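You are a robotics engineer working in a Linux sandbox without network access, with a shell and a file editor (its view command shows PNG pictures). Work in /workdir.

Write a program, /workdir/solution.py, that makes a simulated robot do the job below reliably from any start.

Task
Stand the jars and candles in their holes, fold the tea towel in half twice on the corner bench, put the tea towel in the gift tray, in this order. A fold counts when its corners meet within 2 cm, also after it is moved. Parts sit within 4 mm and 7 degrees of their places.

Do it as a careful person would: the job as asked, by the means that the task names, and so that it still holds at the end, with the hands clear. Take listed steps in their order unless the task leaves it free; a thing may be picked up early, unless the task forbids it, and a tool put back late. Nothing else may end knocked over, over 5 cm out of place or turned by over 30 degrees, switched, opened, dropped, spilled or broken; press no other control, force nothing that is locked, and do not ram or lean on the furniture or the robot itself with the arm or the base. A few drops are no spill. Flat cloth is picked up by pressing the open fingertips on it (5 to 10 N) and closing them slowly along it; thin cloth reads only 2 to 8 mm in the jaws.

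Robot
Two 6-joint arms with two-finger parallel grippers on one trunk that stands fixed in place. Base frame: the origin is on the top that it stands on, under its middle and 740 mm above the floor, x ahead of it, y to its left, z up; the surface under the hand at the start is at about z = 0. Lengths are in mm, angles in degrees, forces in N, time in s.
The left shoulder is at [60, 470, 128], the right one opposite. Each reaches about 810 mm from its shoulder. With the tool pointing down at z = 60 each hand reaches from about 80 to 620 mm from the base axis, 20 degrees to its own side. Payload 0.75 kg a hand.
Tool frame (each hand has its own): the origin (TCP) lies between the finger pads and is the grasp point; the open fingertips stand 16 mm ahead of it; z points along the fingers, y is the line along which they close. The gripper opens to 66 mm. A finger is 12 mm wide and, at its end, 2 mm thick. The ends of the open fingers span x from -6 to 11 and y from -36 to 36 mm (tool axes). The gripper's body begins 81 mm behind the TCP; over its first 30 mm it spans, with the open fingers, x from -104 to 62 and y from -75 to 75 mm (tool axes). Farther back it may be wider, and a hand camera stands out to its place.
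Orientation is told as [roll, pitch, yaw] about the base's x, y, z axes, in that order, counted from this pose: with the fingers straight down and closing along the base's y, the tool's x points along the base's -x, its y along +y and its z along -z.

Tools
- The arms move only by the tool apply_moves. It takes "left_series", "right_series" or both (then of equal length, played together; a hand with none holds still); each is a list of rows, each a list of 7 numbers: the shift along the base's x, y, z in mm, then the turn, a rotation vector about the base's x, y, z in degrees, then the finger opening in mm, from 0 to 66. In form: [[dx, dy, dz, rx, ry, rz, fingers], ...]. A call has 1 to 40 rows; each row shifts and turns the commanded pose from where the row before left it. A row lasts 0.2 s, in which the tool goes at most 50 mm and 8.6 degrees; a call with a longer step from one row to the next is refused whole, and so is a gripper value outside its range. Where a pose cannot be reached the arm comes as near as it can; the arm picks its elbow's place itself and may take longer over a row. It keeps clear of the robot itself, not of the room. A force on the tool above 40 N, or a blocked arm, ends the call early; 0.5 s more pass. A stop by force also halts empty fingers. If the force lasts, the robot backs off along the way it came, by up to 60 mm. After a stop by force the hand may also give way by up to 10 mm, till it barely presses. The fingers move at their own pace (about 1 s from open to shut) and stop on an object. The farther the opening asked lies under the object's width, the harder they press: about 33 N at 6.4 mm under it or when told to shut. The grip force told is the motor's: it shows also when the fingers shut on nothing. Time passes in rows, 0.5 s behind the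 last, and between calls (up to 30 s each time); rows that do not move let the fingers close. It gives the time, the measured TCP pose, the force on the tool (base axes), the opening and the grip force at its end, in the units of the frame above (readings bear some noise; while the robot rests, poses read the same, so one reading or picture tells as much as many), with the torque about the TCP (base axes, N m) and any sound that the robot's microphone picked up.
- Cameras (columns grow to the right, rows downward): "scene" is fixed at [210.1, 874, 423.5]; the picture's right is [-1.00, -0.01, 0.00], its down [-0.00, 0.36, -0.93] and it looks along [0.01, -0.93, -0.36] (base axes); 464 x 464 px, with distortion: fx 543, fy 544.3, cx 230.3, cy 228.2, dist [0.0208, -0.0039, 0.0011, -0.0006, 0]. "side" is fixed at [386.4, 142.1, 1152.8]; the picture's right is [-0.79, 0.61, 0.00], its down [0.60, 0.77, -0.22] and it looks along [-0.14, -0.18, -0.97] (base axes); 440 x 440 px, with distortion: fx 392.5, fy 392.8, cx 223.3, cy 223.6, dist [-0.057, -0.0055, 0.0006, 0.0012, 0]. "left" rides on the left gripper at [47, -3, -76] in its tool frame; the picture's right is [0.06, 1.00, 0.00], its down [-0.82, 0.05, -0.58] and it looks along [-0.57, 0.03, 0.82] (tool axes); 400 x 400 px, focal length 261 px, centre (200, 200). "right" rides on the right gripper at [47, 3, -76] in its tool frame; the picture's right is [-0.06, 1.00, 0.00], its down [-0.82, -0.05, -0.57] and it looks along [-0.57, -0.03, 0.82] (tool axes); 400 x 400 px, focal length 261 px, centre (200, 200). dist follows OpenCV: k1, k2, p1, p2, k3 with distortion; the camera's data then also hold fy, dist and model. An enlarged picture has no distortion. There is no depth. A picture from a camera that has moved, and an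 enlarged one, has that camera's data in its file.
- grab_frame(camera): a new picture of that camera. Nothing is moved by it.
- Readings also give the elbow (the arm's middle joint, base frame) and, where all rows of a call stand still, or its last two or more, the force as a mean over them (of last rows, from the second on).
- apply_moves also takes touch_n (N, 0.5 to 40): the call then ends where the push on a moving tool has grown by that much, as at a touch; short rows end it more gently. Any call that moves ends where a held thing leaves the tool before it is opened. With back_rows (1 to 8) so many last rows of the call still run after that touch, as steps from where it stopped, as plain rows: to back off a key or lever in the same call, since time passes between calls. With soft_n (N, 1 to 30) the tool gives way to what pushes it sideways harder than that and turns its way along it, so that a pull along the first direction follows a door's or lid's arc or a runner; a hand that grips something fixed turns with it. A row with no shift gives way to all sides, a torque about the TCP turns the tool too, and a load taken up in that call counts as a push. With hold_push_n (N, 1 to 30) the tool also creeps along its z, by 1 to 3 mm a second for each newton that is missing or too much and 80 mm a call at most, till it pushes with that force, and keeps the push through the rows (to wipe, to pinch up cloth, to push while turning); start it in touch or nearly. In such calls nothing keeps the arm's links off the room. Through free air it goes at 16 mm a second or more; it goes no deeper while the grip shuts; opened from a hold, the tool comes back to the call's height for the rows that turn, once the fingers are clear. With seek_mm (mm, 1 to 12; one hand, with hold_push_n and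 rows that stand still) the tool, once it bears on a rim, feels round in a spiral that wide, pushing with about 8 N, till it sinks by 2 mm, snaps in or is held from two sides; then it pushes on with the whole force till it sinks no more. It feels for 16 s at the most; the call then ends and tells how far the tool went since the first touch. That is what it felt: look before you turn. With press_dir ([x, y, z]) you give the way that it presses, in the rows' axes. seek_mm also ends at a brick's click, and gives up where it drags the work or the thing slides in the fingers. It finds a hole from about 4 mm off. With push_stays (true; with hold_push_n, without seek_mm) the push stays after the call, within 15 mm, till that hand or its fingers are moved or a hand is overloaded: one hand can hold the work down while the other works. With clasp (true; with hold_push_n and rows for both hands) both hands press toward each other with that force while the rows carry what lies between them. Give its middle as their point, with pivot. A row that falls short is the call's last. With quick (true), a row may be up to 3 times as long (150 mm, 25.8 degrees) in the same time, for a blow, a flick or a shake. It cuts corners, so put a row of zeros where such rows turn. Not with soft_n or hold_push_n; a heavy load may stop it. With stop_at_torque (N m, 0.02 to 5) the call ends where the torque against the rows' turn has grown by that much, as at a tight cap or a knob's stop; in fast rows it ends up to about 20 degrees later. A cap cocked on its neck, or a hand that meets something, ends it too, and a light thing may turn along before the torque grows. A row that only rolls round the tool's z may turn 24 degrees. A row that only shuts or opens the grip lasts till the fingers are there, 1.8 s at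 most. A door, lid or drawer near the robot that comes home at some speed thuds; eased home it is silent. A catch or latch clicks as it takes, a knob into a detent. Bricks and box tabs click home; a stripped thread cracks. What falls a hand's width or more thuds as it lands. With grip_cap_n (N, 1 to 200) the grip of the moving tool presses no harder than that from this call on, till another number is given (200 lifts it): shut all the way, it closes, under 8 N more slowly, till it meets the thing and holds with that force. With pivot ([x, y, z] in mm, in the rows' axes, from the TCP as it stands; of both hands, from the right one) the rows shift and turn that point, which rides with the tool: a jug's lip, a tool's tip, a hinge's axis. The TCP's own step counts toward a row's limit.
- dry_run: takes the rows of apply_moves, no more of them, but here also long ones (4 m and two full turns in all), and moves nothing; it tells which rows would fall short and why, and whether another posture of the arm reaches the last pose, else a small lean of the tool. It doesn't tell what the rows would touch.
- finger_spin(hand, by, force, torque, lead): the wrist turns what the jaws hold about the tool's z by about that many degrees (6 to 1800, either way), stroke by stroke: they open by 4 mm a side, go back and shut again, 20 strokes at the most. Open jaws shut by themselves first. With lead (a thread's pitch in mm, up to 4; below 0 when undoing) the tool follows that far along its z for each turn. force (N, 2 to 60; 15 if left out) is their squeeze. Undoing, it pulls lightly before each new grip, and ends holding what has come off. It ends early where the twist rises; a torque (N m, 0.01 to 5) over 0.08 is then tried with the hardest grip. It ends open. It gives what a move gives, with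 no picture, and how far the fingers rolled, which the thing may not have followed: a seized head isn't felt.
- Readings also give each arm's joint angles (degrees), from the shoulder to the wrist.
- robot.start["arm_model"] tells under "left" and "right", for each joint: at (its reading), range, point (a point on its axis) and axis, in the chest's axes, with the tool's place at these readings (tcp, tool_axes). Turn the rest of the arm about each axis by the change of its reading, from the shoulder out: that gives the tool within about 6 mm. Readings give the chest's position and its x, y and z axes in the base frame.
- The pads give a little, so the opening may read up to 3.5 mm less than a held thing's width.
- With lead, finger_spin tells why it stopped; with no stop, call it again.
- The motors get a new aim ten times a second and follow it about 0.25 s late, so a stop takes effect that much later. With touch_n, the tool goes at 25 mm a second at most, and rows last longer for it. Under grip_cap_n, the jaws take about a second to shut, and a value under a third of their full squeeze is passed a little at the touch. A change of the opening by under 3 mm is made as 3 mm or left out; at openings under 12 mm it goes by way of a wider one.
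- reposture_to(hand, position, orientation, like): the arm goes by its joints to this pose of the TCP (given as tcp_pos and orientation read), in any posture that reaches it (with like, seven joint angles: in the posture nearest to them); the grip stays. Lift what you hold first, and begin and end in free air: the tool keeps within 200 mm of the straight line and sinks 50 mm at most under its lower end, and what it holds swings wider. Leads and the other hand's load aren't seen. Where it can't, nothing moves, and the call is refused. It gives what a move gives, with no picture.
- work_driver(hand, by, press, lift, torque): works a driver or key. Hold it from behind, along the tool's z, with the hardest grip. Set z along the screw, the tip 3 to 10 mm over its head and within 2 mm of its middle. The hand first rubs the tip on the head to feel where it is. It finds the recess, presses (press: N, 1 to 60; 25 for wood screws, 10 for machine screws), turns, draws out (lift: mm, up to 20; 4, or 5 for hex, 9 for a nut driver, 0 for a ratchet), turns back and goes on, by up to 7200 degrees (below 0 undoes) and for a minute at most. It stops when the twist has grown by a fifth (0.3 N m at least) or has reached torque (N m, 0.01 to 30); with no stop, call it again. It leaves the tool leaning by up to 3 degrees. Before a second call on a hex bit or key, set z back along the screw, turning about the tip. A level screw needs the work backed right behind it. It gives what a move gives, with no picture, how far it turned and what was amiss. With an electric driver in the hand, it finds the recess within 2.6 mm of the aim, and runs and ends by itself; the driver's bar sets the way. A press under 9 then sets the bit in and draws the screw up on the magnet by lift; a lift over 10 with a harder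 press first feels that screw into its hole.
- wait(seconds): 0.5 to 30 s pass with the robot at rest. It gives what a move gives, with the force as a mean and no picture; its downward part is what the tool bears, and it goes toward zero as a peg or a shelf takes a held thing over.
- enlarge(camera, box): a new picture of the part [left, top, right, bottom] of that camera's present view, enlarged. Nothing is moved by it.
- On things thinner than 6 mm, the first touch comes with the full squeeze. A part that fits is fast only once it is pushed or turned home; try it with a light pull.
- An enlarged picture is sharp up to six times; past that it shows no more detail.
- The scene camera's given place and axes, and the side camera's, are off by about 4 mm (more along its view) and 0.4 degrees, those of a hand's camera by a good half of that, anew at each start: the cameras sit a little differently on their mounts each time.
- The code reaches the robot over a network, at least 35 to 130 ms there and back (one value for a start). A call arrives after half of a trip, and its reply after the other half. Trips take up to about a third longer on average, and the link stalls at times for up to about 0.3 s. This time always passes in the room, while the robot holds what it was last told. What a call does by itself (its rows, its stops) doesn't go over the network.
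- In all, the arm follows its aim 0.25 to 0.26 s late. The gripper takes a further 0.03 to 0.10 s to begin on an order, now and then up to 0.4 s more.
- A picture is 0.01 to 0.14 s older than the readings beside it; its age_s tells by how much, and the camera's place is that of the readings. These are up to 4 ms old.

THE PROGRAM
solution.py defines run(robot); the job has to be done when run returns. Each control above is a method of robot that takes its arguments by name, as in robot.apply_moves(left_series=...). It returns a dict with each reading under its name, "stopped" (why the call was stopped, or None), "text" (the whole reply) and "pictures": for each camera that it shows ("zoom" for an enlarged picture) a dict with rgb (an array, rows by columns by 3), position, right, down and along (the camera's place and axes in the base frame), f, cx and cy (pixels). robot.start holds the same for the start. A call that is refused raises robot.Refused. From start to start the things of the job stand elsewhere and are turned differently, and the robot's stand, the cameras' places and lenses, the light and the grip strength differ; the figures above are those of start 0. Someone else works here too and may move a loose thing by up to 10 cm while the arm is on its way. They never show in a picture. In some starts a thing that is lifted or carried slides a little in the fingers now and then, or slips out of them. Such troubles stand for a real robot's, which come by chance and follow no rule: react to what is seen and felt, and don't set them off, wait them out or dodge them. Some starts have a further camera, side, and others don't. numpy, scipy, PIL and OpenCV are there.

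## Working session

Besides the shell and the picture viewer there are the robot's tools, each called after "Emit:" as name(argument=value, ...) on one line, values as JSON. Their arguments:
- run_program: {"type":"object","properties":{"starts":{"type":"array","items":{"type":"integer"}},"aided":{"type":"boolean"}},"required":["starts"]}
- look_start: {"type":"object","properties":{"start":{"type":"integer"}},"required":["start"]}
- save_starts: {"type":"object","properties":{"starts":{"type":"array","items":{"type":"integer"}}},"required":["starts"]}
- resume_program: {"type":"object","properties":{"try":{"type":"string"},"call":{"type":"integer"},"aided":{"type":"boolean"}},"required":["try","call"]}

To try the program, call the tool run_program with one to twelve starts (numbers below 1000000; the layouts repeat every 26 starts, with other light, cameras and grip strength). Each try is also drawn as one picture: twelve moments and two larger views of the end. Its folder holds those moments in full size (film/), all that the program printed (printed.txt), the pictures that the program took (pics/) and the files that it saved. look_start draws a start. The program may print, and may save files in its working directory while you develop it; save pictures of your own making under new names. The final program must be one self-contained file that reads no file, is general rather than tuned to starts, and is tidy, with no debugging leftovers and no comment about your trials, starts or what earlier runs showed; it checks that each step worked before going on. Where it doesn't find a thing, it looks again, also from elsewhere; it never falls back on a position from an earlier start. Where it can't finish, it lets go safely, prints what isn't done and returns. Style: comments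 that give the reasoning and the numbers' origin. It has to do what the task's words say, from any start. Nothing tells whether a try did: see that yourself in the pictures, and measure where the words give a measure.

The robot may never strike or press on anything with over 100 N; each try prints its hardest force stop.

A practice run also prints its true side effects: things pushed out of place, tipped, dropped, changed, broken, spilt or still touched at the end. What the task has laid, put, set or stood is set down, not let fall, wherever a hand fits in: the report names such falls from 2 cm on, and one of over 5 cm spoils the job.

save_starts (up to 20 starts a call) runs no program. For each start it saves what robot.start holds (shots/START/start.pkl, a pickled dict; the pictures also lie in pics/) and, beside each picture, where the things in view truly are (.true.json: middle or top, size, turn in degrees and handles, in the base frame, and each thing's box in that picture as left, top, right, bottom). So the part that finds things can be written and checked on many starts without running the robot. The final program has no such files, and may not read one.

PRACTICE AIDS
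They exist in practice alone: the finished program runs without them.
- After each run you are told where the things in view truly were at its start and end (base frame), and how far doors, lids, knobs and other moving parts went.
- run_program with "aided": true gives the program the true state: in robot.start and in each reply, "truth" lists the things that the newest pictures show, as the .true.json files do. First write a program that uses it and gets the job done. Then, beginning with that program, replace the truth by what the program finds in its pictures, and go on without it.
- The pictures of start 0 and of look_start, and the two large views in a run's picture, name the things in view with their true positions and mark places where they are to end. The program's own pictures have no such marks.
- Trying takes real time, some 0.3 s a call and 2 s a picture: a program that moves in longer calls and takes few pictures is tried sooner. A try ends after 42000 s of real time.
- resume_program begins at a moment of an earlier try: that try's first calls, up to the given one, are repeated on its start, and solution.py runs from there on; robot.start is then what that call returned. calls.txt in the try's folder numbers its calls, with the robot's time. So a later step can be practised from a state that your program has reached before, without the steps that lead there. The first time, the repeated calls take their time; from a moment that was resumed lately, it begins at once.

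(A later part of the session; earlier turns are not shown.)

```bash
cd /workdir; ls runs/162_start101 runs/162_start108; python3 dev/brief.py 162 2>&1 | fold -w 250; cat dev/brief.py; cat exp/base.py
```

```text
runs/162_start101:
cal.pkl
calls.txt
film
film.png
k001.pkl
k002.pkl
k003.pkl
k004.pkl
k005.pkl
k006.pkl
k007.pkl
k008.pkl
k009.pkl
k010.pkl
k011.pkl
k012.pkl
k013.pkl
k014.pkl
k015.pkl
k016.pkl
k017.pkl
k018.pkl
k019.pkl
k020.pkl
k021.pkl
k022.pkl
k023.pkl
k024.pkl
k025.pkl
k026.pkl
k027.pkl
k028.pkl
k029.pkl
k030.pkl
k031.pkl
k032.pkl
k033.pkl
k034.pkl
k035.pkl
k036.pkl
k037.pkl
k038.pkl
k039.pkl
k040.pkl
k041.pkl
k042.pkl
k043.pkl
k044.pkl
k045.pkl
k046.pkl
k047.pkl
k048.pkl
k049.pkl
k050.pkl
k051.pkl
k052.pkl
k053.pkl
k054.pkl
k055.pkl
k056.pkl
k057.pkl
k058.pkl
k059.pkl
k060.pkl
k061.pkl
k062.pkl
k063.pkl
k064.pkl
k065.pkl
k066.pkl
k067.pkl
k068.pkl
k069.pkl
k070.pkl
k071.pkl
k072.pkl
k073.pkl
k074.pkl
k075.pkl
k076.pkl
k077.pkl
k078.pkl
k079.pkl
k080.pkl
k081.pkl
k082.pkl
k083.pkl
k084.pkl
k085.pkl
k086.pkl
k087.pkl
k088.pkl
log.txt
moves.pkl
notes.txt
p001.pkl
p001.png
p002.pkl
p002.png
p003.pkl
p003.png
p004.pkl
p004.png
p005.pkl
p005.png
p006.pkl
p006.png
p007.pkl
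p007.png
p008.pkl
p008.png
p009.pkl
p009.png
p010.pkl
p010.png
p011.pkl
p011.png
p012.pkl
p012.png
p013.pkl
p013.png
p014.pkl
p014.png
p015.pkl
p015.png
p016.pkl
p016.png
p017.pkl
p017.png
p018.pkl
p018.png
p019.pkl
p019.png
p020.pkl
p020.png
p021.pkl
p021.png
p022.pkl
p022.png
p023.pkl
p023.png
p024.pkl
p024.png
p025.pkl
p025.png
p026.pkl
p026.png
p027.pkl
p027.png
p028.pkl
p028.png
p029.pkl
p029.png
p030.pkl
p030.png
p031.pkl
p031.png
p032.pkl
p032.png
p033.pkl
p033.png
p034.pkl
p034.png
p035.pkl
p035.png
p036.pkl
p036.png
p037.pkl
p037.png
p038.pkl
p038.png
p039.pkl
p039.png
p040.pkl
p040.png
p041.pkl
p041.png
p042.pkl
p042.png
p043.pkl
p043.png
p044.pkl
p044.png
p045.pkl
p045.png
p046.pkl
p046.png
p047.pkl
p047.png
p048.pkl
p048.png
p049.pkl
p049.png
p050.pkl
p050.png
p051.pkl
p051.png
p052.pkl
p052.png
p053.pkl
p053.png
p054.pkl
p054.png
p055.pkl
p055.png
p056.pkl
p056.png
p057.pkl
p057.png
p058.pkl
p058.png
p059.pkl
p059.png
p060.pkl
p060.png
p061.pkl
p061.png
p062.pkl
p062.png
p063.pkl
p063.png
p064.pkl
p064.png
p065.pkl
p065.png
p066.pkl
p066.png
p067.pkl
p067.png
p068.pkl
p068.png
p069.pkl
p069.png
p070.pkl
p070.png
p071.pkl
p071.png
p072.pkl
p072.png
p073.pkl
p073.png
p074.pkl
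p074.png
p075.pkl
p075.png
p076.pkl
p076.png
p077.pkl
p077.png
p078.pkl
p078.png
p079.pkl
p079.png
p080.pkl
p080.png
p081.pkl
p081.png
p082.pkl
p082.png
p083.pkl
p083.png
p084.pkl
p084.png
p085.pkl
p085.png
p086.pkl
p086.png
p087.pkl
p087.png
p088.pkl
p088.png
pics
printed.txt
site.pkl
solution.py

runs/162_start108:
cal.pkl
calls.txt
film
film.png
k001.pkl
k002.pkl
k003.pkl
k004.pkl
k005.pkl
k006.pkl
k007.pkl
k008.pkl
k009.pkl
k010.pkl
k011.pkl
k012.pkl
k013.pkl
k014.pkl
k015.pkl
k016.pkl
k017.pkl
k018.pkl
k019.pkl
k020.pkl
k021.pkl
k022.pkl
k023.pkl
k024.pkl
k025.pkl
k026.pkl
k027.pkl
k028.pkl
k029.pkl
k030.pkl
k031.pkl
k032.pkl
k033.pkl
k034.pkl
k035.pkl
k036.pkl
k037.pkl
k038.pkl
k039.pkl
k040.pkl
k041.pkl
k042.pkl
k043.pkl
k044.pkl
k045.pkl
k046.pkl
k047.pkl
k048.pkl
k049.pkl
k050.pkl
k051.pkl
k052.pkl
k053.pkl
k054.pkl
k055.pkl
k056.pkl
k057.pkl
k058.pkl
k059.pkl
k060.pkl
k061.pkl
k062.pkl
k063.pkl
k064.pkl
k065.pkl
k066.pkl
k067.pkl
k068.pkl
k069.pkl
k070.pkl
k071.pkl
k072.pkl
k073.pkl
k074.pkl
k075.pkl
k076.pkl
k077.pkl
k078.pkl
k079.pkl
k080.pkl
k081.pkl
k082.pkl
k083.pkl
k084.pkl
k085.pkl
k086.pkl
k087.pkl
k088.pkl
k089.pkl
k090.pkl
k091.pkl
k092.pkl
k093.pkl
k094.pkl
k095.pkl
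k096.pkl
k097.pkl
k098.pkl
k099.pkl
k100.pkl
k101.pkl
k102.pkl
k103.pkl
k104.pkl
k105.pkl
k106.pkl
k107.pkl
k108.pkl
k109.pkl
k110.pkl
k111.pkl
k112.pkl
k113.pkl
k114.pkl
k115.pkl
k116.pkl
k117.pkl
k118.pkl
k119.pkl
k120.pkl
k121.pkl
k122.pkl
k123.pkl
k124.pkl
k125.pkl
k126.pkl
log.txt
moves.pkl
notes.txt
p001.pkl
p001.png
p002.pkl
p002.png
p003.pkl
p003.png
p004.pkl
p004.png
p005.pkl
p005.png
p006.pkl
p006.png
p007.pkl
p007.png
p008.pkl
p008.png
p009.pkl
p009.png
p010.pkl
p010.png
p011.pkl
p011.png
p012.pkl
p012.png
p013.pkl
p013.png
p014.pkl
p014.png
p015.pkl
p015.png
p016.pkl
p016.png
p017.pkl
p017.png
p018.pkl
p018.png
p019.pkl
p019.png
p020.pkl
p020.png
p021.pkl
p021.png
p022.pkl
p022.png
p023.pkl
p023.png
p024.pkl
p024.png
p025.pkl
p025.png
p026.pkl
p026.png
p027.pkl
p027.png
p028.pkl
p028.png
p029.pkl
p029.png
p030.pkl
p030.png
p031.pkl
p031.png
p032.pkl
p032.png
p033.pkl
p033.png
p034.pkl
p034.png
p035.pkl
p035.png
p036.pkl
p036.png
p037.pkl
p037.png
p038.pkl
p038.png
p039.pkl
p039.png
p040.pkl
p040.png
p041.pkl
p041.png
p042.pkl
p042.png
p043.pkl
p043.png
p044.pkl
p044.png
p045.pkl
p045.png
p046.pkl
p046.png
p047.pkl
p047.png
p048.pkl
p048.png
p049.pkl
p049.png
p050.pkl
p050.png
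p051.pkl
p051.png
p052.pkl
p052.png
p053.pkl
p053.png
p054.pkl
p054.png
p055.pkl
p055.png
p056.pkl
p056.png
p057.pkl
p057.png
p058.pkl
p058.png
p059.pkl
p059.png
p060.pkl
p060.png
p061.pkl
p061.png
p062.pkl
p062.png
p063.pkl
p063.png
p064.pkl
p064.png
p065.pkl
p065.png
p066.pkl
p066.png
p067.pkl
p067.png
p068.pkl
p068.png
p069.pkl
p069.png
p070.pkl
p070.png
p071.pkl
p071.png
p072.pkl
p072.png
p073.pkl
p073.png
p074.pkl
p074.png
p075.pkl
p075.png
p076.pkl
p076.png
p077.pkl
p077.png
p078.pkl
p078.png
p079.pkl
p079.png
p080.pkl
p080.png
p081.pkl
p081.png
p082.pkl
p082.png
p083.pkl
p083.png
p084.pkl
p084.png
p085.pkl
p085.png
p086.pkl
p086.png
p087.pkl
p087.png
p088.pkl
p088.png
p089.pkl
p089.png
p090.pkl
p090.png
p091.pkl
p091.png
p092.pkl
p092.png
p093.pkl
p093.png
p094.pkl
p094.png
p095.pkl
p095.png
p096.pkl
p096.png
p097.pkl
p097.png
p098.pkl
p098.png
p099.pkl
p099.png
p100.pkl
p100.png
p101.pkl
p101.png
p102.pkl
p102.png
p103.pkl
p103.png
p104.pkl
p104.png
p105.pkl
p105.png
p106.pkl
p106.png
p107.pkl
p107.png
p108.pkl
p108.png
p109.pkl
p109.png
p110.pkl
p110.png
p111.pkl
p111.png
p112.pkl
p112.png
p113.pkl
p113.png
p114.pkl
p114.png
p115.pkl
p115.png
p116.pkl
p116.png
p117.pkl
p117.png
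p118.pkl
p118.png
p119.pkl
p119.png
p120.pkl
p120.png
p121.pkl
p121.png
p122.pkl
p122.png
p123.pkl
p123.png
p124.pkl
p124.png
p125.pkl
p125.png
p126.pkl
p126.png
pics
printed.txt
site.pkl
solution.py
97: |#297 pull hang F#328(1.7,2.2) hang Fv#343(-0.7,-0.5) open Fv#354(-0.8,-0.5) hang F#369(0.5,0.8) str14 F#382(-2.7,-2.4) H#397(5,2|m9) H#405(4,3|m66) hang Fv#425(-0.0,0.1) open- hang F#447(0.5,0.4) str13 F#459(-3.2,-3.5) H#474(3,4|m10) H#482(2,3|m
12) Q#514(7|141x235 u5) pull pull pull shak wide hang hang hang hang F#642(1.3,1.3) str18 F#655(-2.5,-2.5) H#670(7,7|m11) H#678(7,8|m14) Q#710(7|143x202 u2) Q#718(6|141x207 u1) take_quarter Q#751(20|141x210 u13) draw_top_over Q#761(10|139x202 u1) STO
P#765 stopped in row 12 (right hand): the force on the Q#772(10|139x204 u5) END t1610
98: |#292 pull hang F#323(1.7,1.4) hang Fv#338(-2.3,-1.8) open Fv#350(-1.1,-0.7) hang F#365(1.6,1.5) str20 F#378(-3.3,-3.5) H#393(5,6|m11) H#401(4,5|m13) Q#434(6|141x202 u2) Q#442(8|142x202 u3) take_quarter Q#475(14|140x205 u9) Q#487(13|140x205 u10) 
END t896
99: |#288 pull hang F#319(1.6,1.5) str19 F#331(-2.1,-1.7) H#346(4,3|m6) H#354(4,5|m6) Q#387(10|140x203 u7) Q#395(10|140x202 u5) SLIP#420 ['fold_and_stow', 'stow', 'take_quarter'] 2.0 30. set_down Q#424(10|140x203 u6) SLIP#449 ['fold_and_stow', 'stow'
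, 'take_quarter'] 2.5 30. set_down Q#453(9|141x202 u6) take_quarter Q#485(19|143x200 u14) draw_top_over Q#495(19|141x201 u9) Q#543(19|141x201 u7) END t900
100: |#295 pull hang F#326(0.6,1.6) str17 F#339(-2.5,-0.6) H#354(8,5|m4) H#362(6,4|m8) STOP#372 stopped in row 3 (right hand): the held thing lef SLIP#372 ['fold_again', 'fold_over', 'carry'] 65.6 0.0 set_down H#376(5,4|m6) SLIP#384 ['fold_again', 'f
old_over', 'sweep'] 65.6 0.0 set_down H#388(5,4|m7) Q#420(29|145x210 u18) REACH#428 left  row 3: the arm is stretched; short by 20.0 draw_top_over Q#430(26|143x207 u6) Q#438(26|145x205 u10) Q#446(26|146x204 u10) take_quarter Q#478(24|146x203 u19) STO
P#485 stopped in row 6 (right hand): the held thing lef draw_top_over Q#488(16|142x207 u0) Q#501(17|143x207 u2) END t920
101: |#298 pull
102: STOP#198 stopped in row 5 (right hand): the held thing lef stand_up stand_up |#348 pull hang F#379(3.5,4.1) str32 F#391(-1.8,-1.1) str12 F#404(-3.7,-3.2) H#419(4,5|m10) H#427(4,5|m8) Q#459(10|142x200 u3) Q#467(9|140x202 u5) take_quarter Q#500(13
|140x205 u7) Q#520(12|140x205 u7) END t922
103: |#342 pull hang F#373(2.4,1.9) hang Fv#388(-1.0,-0.5) open Fv#399(-1.0,-0.3) hang F#414(1.3,0.4) str15 F#428(-4.0,-4.2) H#443(5,5|m9) H#451(4,4|m12) STOP#461 stopped in row 4 (right hand): the held thing lef SLIP#461 ['fold_again', 'fold_over', 
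'carry'] 66.0 0.0 set_down H#465(4,4|m10) SLIP#474 ['fold_again', 'fold_over', 'sweep'] 66.0 0.0 set_down H#478(3,4|m10) Q#510(6|142x200 u4) Q#518(6|141x203 u2) take_quarter Q#550(14|142x205 u10) Q#561(14|142x202 u11) draw_top_over Q#571(9|142x200 u5
) END t1010
104: STOP#208 stopped in row 5 (left hand): the held thing left stand_up |#312 pull hang F#343(2.3,2.3) str24 F#355(-2.7,-1.7) H#370(6,5|m12) H#378(4,5|m11) Q#410(7|142x200 u3) Q#418(7|140x206 u2) take_quarter Q#450(14|141x206 u9) Q#454(14|141x207 u8
) END t775
105: |#293 pull hang F#324(1.3,1.2) hang Fv#339(-0.2,0.1) hang F#354(1.1,1.6) str18 F#367(-5.0,-4.7) H#382(3,4|m8) H#390(3,4|m8) Q#422(11|142x200 u7) Q#430(13|140x209 u7) take_quarter Q#462(14|141x205 u10) Q#473(13|141x205 u10) END t830
107: STOP#187 stopped in row 5 (left hand): the held thing left stand_up stand_up stand_up STOP#385 stopped in row 5 (right hand): the held thing lef |#415 pull hang F#446(2.3,2.9) hang Fv#461(-1.6,-0.9) open Fv#472(-1.6,-0.9) hang F#487(1.2,2.0) str
19 F#499(-1.2,-0.5) str10 F#512(-4.0,-3.6) H#527(2,4|m9) H#535(2,2|m10) Q#567(11|144x202 u3) Q#575(11|141x201 u2) take_quarter Q#607(12|142x205 u4) Q#618(12|142x205 u3) END t1082
108: REACH#126 right row 3: the arm would meet the robot's body; REACH#143 right row 3: the arm would meet the robot's body; REACH#160 right row 3: the arm would meet the robot's body; TROUBLE#417 not all jars and candles stand in their holes set_dow
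n END t672
109: |#296 pull wide hang F#339(1.9,2.3) hang Fv#354(-1.5,-0.6) open Fv#365(-1.1,-0.4) hang F#380(0.9,1.1) str16 F#392(-2.4,-2.5) H#407(6,3|m9) H#415(7,4|m9) Q#447(15|140x200 u10) REACH#453 left  row 4: the arm is stretched; short by 10.0 Q#455(15|13
9x203 u9) take_quarter Q#488(20|141x209 u12) draw_top_over Q#498(9|140x205 u5) Q#511(10|140x205 u5) END t897
# brief.py RUN [starts]: one line per start: the steps and the true gaps
import sys,glob,re
run=sys.argv[1]
for d in sorted(glob.glob(f'/workdir/runs/{run}_start*'),key=lambda d:int(d.split('start')[-1])):
    s=d.split('start')[-1]
    if sys.argv[2:] and s not in sys.argv[2:]: continue
    out=[]
    for l in open(d+'/notes.txt'):
        m=re.match(r'#(\d+) t(\d+) (\S+)(.*)',l)
        if not m:
            if 'CRASH' in l: out.append('CRASH')
            continue
        n,t,w,r=m.groups(); g=re.search(r'gaps \[(.*)\]',r); g=g and [int(v) for v in g.group(1).split(',')]
        if w=='HALF': mm=re.search(r'miss(\d+)',r); out.append(f"H#{n}({'%d,%d'%tuple(g[:2]) if g else '?'}|m{mm and mm.group(1)})")
        elif w=='QUARTER': mm=re.search(r"', (-?\d+), (\d+), (\d+), ([\d.]+)",r); out.append(f"Q#{n}({max(g) if g else '?'}|{mm and mm.group(2)}x{mm and mm.group(3)}{''.join(re.findall(r' u(?=nc)|(?<=unc)[-0-9]+',r))})")
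        elif w in('hang_out','pull_apart','widen','shake_out','open_ear'): out.append(w[:4]+('' if '-> True' in r else '-'))
        elif w=='stretch': out.append('str'+re.search(r'} (\d+)',r).group(1))
        elif w=='FLAT': out.append('F%s#%s(%s)'%('v' if 'down' in r else '',n,','.join(re.findall(r'\ds(-?[\d.]+)',r))))
        elif w=='STOP' and 'tool change' in r: pass
        elif w in('SLIP','TROUBLE','STOP','REACH'):
            if sum(o.startswith(w) for o in out)<3: out.append(f'{w}#{n}'+r[:50].rstrip())
        elif w=='PARTS': out.append(f'|#{n}')
        elif w in('stand_up','set_down','draw_top_over','take_quarter'): out.append(w)
        elif w=='END': out.append(f'END t{t}')
    print(s+':',' '.join(out))
def startno(): return int(os.getcwd().split('start')[-1])
def setup(robot,cal=None):
    global S,b,e,L,R
    S=Spy(robot); b=Body(S); L,R=b.arm[LEFT],b.arm[RIGHT]
    if cal is None:
        e=Eyes(b); survey_arms(b,e); save_cal(); return
    st=pickle.load(open('/workdir/shots/0/start.pkl','rb'))
    e=Eyes.__new__(Eyes); e.body,e.robot=b,S; e.survey=Survey(b); _f=type('F',(),{'start':st}); e.room=Eyes(Body(_f)).room
    e.mount,e.tint,e.survey.covariance,tp,terms=pickle.load(open(f'/workdir/runs/{cal}_start{startno()}/cal.pkl','rb'))[:5]
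    e.survey.tray=Tray(tp); S.start=dict(S.start); S.start['pictures']={h:st['pictures'][h] for h in HANDS}
    for h in HANDS: b.arm[h].bias.terms=terms[h]
    save_cal()
def save_cal():
    pickle.dump((e.mount,e.tint,e.survey.covariance,e.tray.pose,{h:b.arm[h].bias.terms for h in HANDS}),open(f'cal.pkl','wb'))
def keep(pic):
    pickle.dump(dict(hand=pic.hand,lens=(pic.lens.place,pic.lens.axes,pic.lens.focal,pic.lens.centre),tool=pic.tool,opening=b.arm[pic.hand].opening,tint=pic.tint,truth=S.truth),open(f'k{S.np:03d}.pkl','wb')); pic.n=S.np; return pic
_look=Eyes.look
Eyes.look=lambda self,*a,**k: keep(_look(self,*a,**k))
def note(*a):
    with open('notes.txt','a') as f: print(f'#{S.n} t{S.clock:.0f}',*a,file=f)
def truth_line():
    try: C=S.corners()
    except Exception: return ''
    return ' '.join('(%d,%d,%d)'%tuple(c) for c in C)+' gaps '+str([int(norm(C[i]-C[j])) for i,j in((0,1),(3,2),(0,3),(1,2),(0,2),(1,3))])
_clook=ClothHands.look
def clook(self,*a,**k):
    c=_clook(self,*a,**k); note('LOOK',[p.n for p in c.pictures],truth_line()); return c
ClothHands.look=clook
def short(v):
    if isinstance(v,dict): return '{'+', '.join(f'{str(k)[0]}:{short(x)}' for k,x in v.items())+'}'
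    if isinstance(v,(list,tuple)): return '['+short(v[0])+('..' if len(v)>2 else ',')+short(v[-1])+']' if len(v)>1 else '['+''.join(map(short,v))+']'
    if isinstance(v,np.ndarray): return '' if v.ndim>1 else '('+','.join('%.0f'%x for x in v)+')' if v.ndim else '%.1f'%v
    if isinstance(v,float): return '%.1f'%v
    if isinstance(v,Corner): return f'C{v.side}{short(v.at(0))}L{v.length:.0f}'
    if isinstance(v,Half): return 'Half'+short(v.middle)+'a%.0f n%d miss%.0f off%.1f c%.0f/%.0f'%(v.top.angle,len(v.top.own),v.miss,v.offset,v.crease[1],v.crease[-1])
    if isinstance(v,Part): return v.kind+short(v.middle)+('L%.0f'%heading(v.axis) if v.lying else '')
    if isinstance(v,Layer): return f'Layer{short(v.origin)}a{v.angle:.1f}n{len(v.own)}s{v.shear:.1f}'
    return str(v) if isinstance(v,(int,str,bool,np.bool_,type(None))) else type(v).__name__
def spy(cls,*names):
    for name in names:
        def make(f,name=name):
            def g(self,*a,**k):
                r=f(self,*a,**k); note(name,*map(short,a),'->',short(r),'open',L.opening,R.opening); return r
            return g
        setattr(cls,name,make(getattr(cls,name)))
_apply=Body.apply
def apply_(self,*a,**k):
    r=_apply(self,*a,**k)
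    if r and 'as was asked' not in r: note('STOP',r[:90])
    if 'out of reach' in self.reply['text']: note('REACH',[l for l in self.reply['text'].split('\n') if 'out of reach' in l][0][:5],[l for l in self.reply['text'].split('\n') if 'out of reach' in l][0].split('(',1)[-1][:70])
    return r
Body.apply=apply_
_mh=Folder.measure_half
def mh(self,*a):
    r=_mh(self,*a); note('HALF',[S.np],short(r),truth_line()); return r
Folder.measure_half=mh
spy(Goods,'stand_up','wick_up','inspect')
spy(Packer,'take_quarter'); spy(Folder,'stretch','fold_across','fold_over','draw_top_over'); spy(Spreader,'hang_out','widen','pull_apart','shake_out','open_ear'); spy(ClothHands,'set_down')
_ss=ClothHands.shifts_seen
def ss(self,*a):
    r=_ss(self,*a); note('sight',[S.np],'->',short(r),'open',truth_line()); return r
ClothHands.shifts_seen=ss
_fl=Spreader.flat_layers
def fl(self,c):
    y=_fl(self,c)
    if y: note('FLAT',short(y),'up' if y[LEFT].face_up(c) else 'down','ears',[int(v.ear) for v in y.values()]); keep_site()
    return y
Spreader.flat_layers=fl
def slip_init(self,*a):
    import traceback; note('SLIP',[f.name for f in traceback.extract_stack()[-5:-1] if f.name not in('g',)],L.opening,R.opening)
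Slip.__init__=slip_init
_mq=Folder.measure_quarter
def mq(self,*a):
    r=_mq(self,*a); note('QUARTER',[S.np],r and (short(r.middle),int(r.angle),int(r.width),int(r.length),float(round(r.fill,2))),r and 'unc%d'%r.uncovered,truth_line()); return r
Folder.measure_quarter=mq
_bw=Site.best_ways
def bw(self,*a):
    r=_bw(self,*a)
    if r[1]>0.5: note('SHORT',list(a[0]),'%.0f'%r[1],[(int(joint_margin(h,*p[0])),int(min(self.room(h,q,a[1]) for q in p))) for h,p in r[0].items()])
    return r
Site.best_ways=bw
def keep_site(): save_cal(); pickle.dump(t.site.from_board,open('site.pkl','wb'))
def begin(robot,cal):
    global t,g
    setup(robot,cal); t=Packer(b,e); g=Goods(b,e,t.site)
    t.site.from_board=pickle.load(open(f'/workdir/runs/{cal}_start{startno()}/site.pkl','rb')); t.site.board=t.site.from_board<0; t.choose_lane(); keep_site()
_ji=Job.__init__
def ji(self,robot):
    global b,e,t,g,L,R
    _ji(self,robot); b,e,t,g=self.body,self.eyes,self.towel,self.goods; L,R=b.arm[LEFT],b.arm[RIGHT]
Job.__init__=ji
_mr=Job.make_room
def mr(self): _mr(self); note('ROOM',self.tray_home,e.tray.pose,'board %d gap %d'%(t.site.board_edge,t.lane_gap)); keep_site()
Job.make_room=mr
_fs=Packer.fold_and_stow
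def fs(self): note('PARTS DONE'); keep_site(); return _fs(self)
Packer.fold_and_stow=fs
def trouble_init(self,*a): Exception.__init__(self,*a); note('TROUBLE',*a)
Trouble.__init__=trouble_init
real_run=run
def whole(robot,parts=True):
    global S
    S=Spy(robot)
    if not parts: Goods.stand_all=lambda self:None
    real_run(S); note('END')
def last_seen(run,call):
    import re
    l=[x for x in open(f'/workdir/runs/{run}_start{startno()}/notes.txt') if ('QUARTER' in x or ' HALF ' in x) and int(x.split()[0][1:])<=call][-1]
    m=re.search(r"\((-?\d+),(-?\d+),0\)(?:', |a)(-?\d+)",l); return 'QUARTER' in l,vec(float(m.group(1)),float(m.group(2)),0),float(m.group(3))
def variant():
    import json
    q=json.load(open('/workdir/exp/queue.json')); json.dump(q[1:],open('/workdir/exp/queue.json','w')); note('VARIANT',q[0]); return q[0]
```

```bash
cd /workdir; tail -8 runs/162_start101/notes.txt | cut -c1-250; tail -5 runs/162_start101/calls.txt | cut -c1-200; tail -3 runs/162_start101/log.txt | cut -c1-250; ls -l --time-style=full-iso runs/162_start101/{p088.pkl,notes.txt,calls.txt,film.png,printed.txt,p001.pkl}; echo; cut -c1-200 runs/162_start108/notes.txt | head -60
```

```text
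#46 t83 LOOK [15, 16, 17, 18] (470,112,2) (389,-16,2) (438,-114,1) (508,52,1) gaps [151, 180, 71, 109, 228, 137]
#46 t83 ROOM [ 333.4 -345.1  114.5] [ 379.4 -364.   114.5] board 182 gap 45
#298 t436 PARTS DONE
#303 t443 LOOK [81, 82, 83, 84] (470,112,2) (389,-16,2) (438,-114,1) (508,52,1) gaps [151, 180, 71, 109, 228, 137]
#309 t463 pull_apart Cloth [C-1(401,70,0)L72..C1(580,-18,0)L96] -> True open 0.0 0.0
310 469.8 s apply_moves
311 469.9 s grab_frame
312 470.0 s grab_frame
313 470.7 s enlarge
314 470.8 s enlarge
#312 pic 86 {'camera': 'right'} 
#313 pic 87 {'camera': 'left', 'box': [75, 45, 355, 325]} 
#314 pic 88 {'camera': 'right', 'box': [30, 43, 341, 354]} 
-rw-r--r-- 1 agent agent   7244 1970-01-01 00:00:00.000000000 +0000 runs/162_start101/calls.txt
-rw-r--r-- 1 agent agent 993692 1970-01-01 00:00:00.000000000 +0000 runs/162_start101/film.png
-rw-r--r-- 1 agent agent    410 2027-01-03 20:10:26.292407415 +0000 runs/162_start101/notes.txt
-rw-r--r-- 1 agent agent   3487 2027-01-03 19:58:08.454484072 +0000 runs/162_start101/p001.pkl
-rw-r--r-- 1 agent agent   3207 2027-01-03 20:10:37.384563383 +0000 runs/162_start101/p088.pkl
-rw-r--r-- 1 agent agent      0 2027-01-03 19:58:05.159078151 +0000 runs/162_start101/printed.txt

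#47 t89 LOOK [15, 16, 17, 18] (418,100,2) (356,-30,1) (433,-119,1) (487,58,1) gaps [144, 185, 80, 117, 219, 157]
#47 t89 ROOM [ 348.8 -274.6  330. ] [ 394.4 -377.3  329.2] board 178 gap 42
#126 t202 REACH right row 3: the arm would meet the robot's body; short by 4.0 mm and 0.0 de
#136 t219 inspect (83,12,27) -> [jar(87,10,25)] open 65.8 65.8
#143 t226 REACH right row 3: the arm would meet the robot's body; short by 11.0 mm and 0.0 d
#153 t244 inspect (84,13,28) -> [jar(87,10,24)] open 65.8 65.8
#160 t251 REACH right row 3: the arm would meet the robot's body; short by 11.0 mm and 0.0 d
#170 t268 inspect (83,12,28) -> [jar(87,10,24)] open 65.8 65.8
#177 t276 REACH right row 3: the arm would meet the robot's body; short by 4.0 mm and 0.0 de
#187 t293 inspect (83,12,28) -> [jar(87,10,24)] open 65.8 65.8
#194 t300 REACH right row 3: the arm would meet the robot's body; short by 10.0 mm and 0.0 d
#204 t318 inspect (83,13,28) -> [jar(87,10,25)] open 65.8 65.8
#211 t325 REACH right row 3: the arm would meet the robot's body; short by 7.0 mm and 0.0 de
#221 t342 inspect (83,13,28) -> [jar(87,10,25)] open 65.8 65.8
#228 t350 REACH right row 2: the arm would meet the robot's body; short by 4.0 mm and 0.0 de
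#238 t367 inspect (83,12,28) -> [jar(87,10,24)] open 65.8 65.8
#245 t374 REACH right row 3: the arm would meet the robot's body; short by 7.0 mm and 0.0 de
#255 t392 inspect (83,12,27) -> [jar(87,10,24)] open 65.8 65.8
#262 t399 REACH right row 3: the arm would meet the robot's body; short by 11.0 mm and 0.0 d
#272 t416 inspect (84,13,28) -> [jar(87,10,24)] open 65.8 65.8
#279 t424 REACH right row 3: the arm would meet the robot's body; short by 11.0 mm and 0.0 d
#289 t440 inspect (82,12,27) -> [jar(87,10,24)] open 65.8 65.8
#296 t447 REACH right row 3: the arm would meet the robot's body; short by 6.0 mm and 0.0 de
#306 t465 inspect (84,14,29) -> [jar(87,10,24)] open 65.8 65.8
#313 t472 REACH right row 3: the arm would meet the robot's body; short by 11.0 mm and 0.0 d
#323 t490 inspect (83,13,29) -> [jar(88,10,24)] open 65.8 65.8
#330 t497 REACH right row 3: the arm would meet the robot's body; short by 10.0 mm and 0.0 d
#340 t515 inspect (83,12,28) -> [jar(87,10,24)] open 65.8 65.8
#347 t522 REACH right row 3: the arm would meet the robot's body; short by 6.0 mm and 0.0 de
#357 t540 inspect (83,12,28) -> [jar(87,10,24)] open 65.8 65.8
#364 t547 REACH right row 3: the arm would meet the robot's body; short by 11.0 mm and 0.0 d
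#374 t564 inspect (83,12,28) -> [jar(87,10,24)] open 65.8 65.8
#381 t572 REACH right row 2: the arm would meet the robot's body; short by 8.0 mm and 0.0 de
#391 t589 inspect (84,13,28) -> [jar(87,10,25)] open 65.8 65.8
#398 t596 REACH right row 3: the arm would meet the robot's body; short by 11.0 mm and 0.0 d
#408 t613 inspect (83,12,28) -> [jar(88,10,24)] open 65.8 65.8
#415 t621 REACH right row 3: the arm would meet the robot's body; short by 12.0 mm and 0.0 d
#417 t623 TROUBLE not all jars and candles stand in their holes
#419 t625 set_down -> None open 65.8 43.8
#434 t672 END
```

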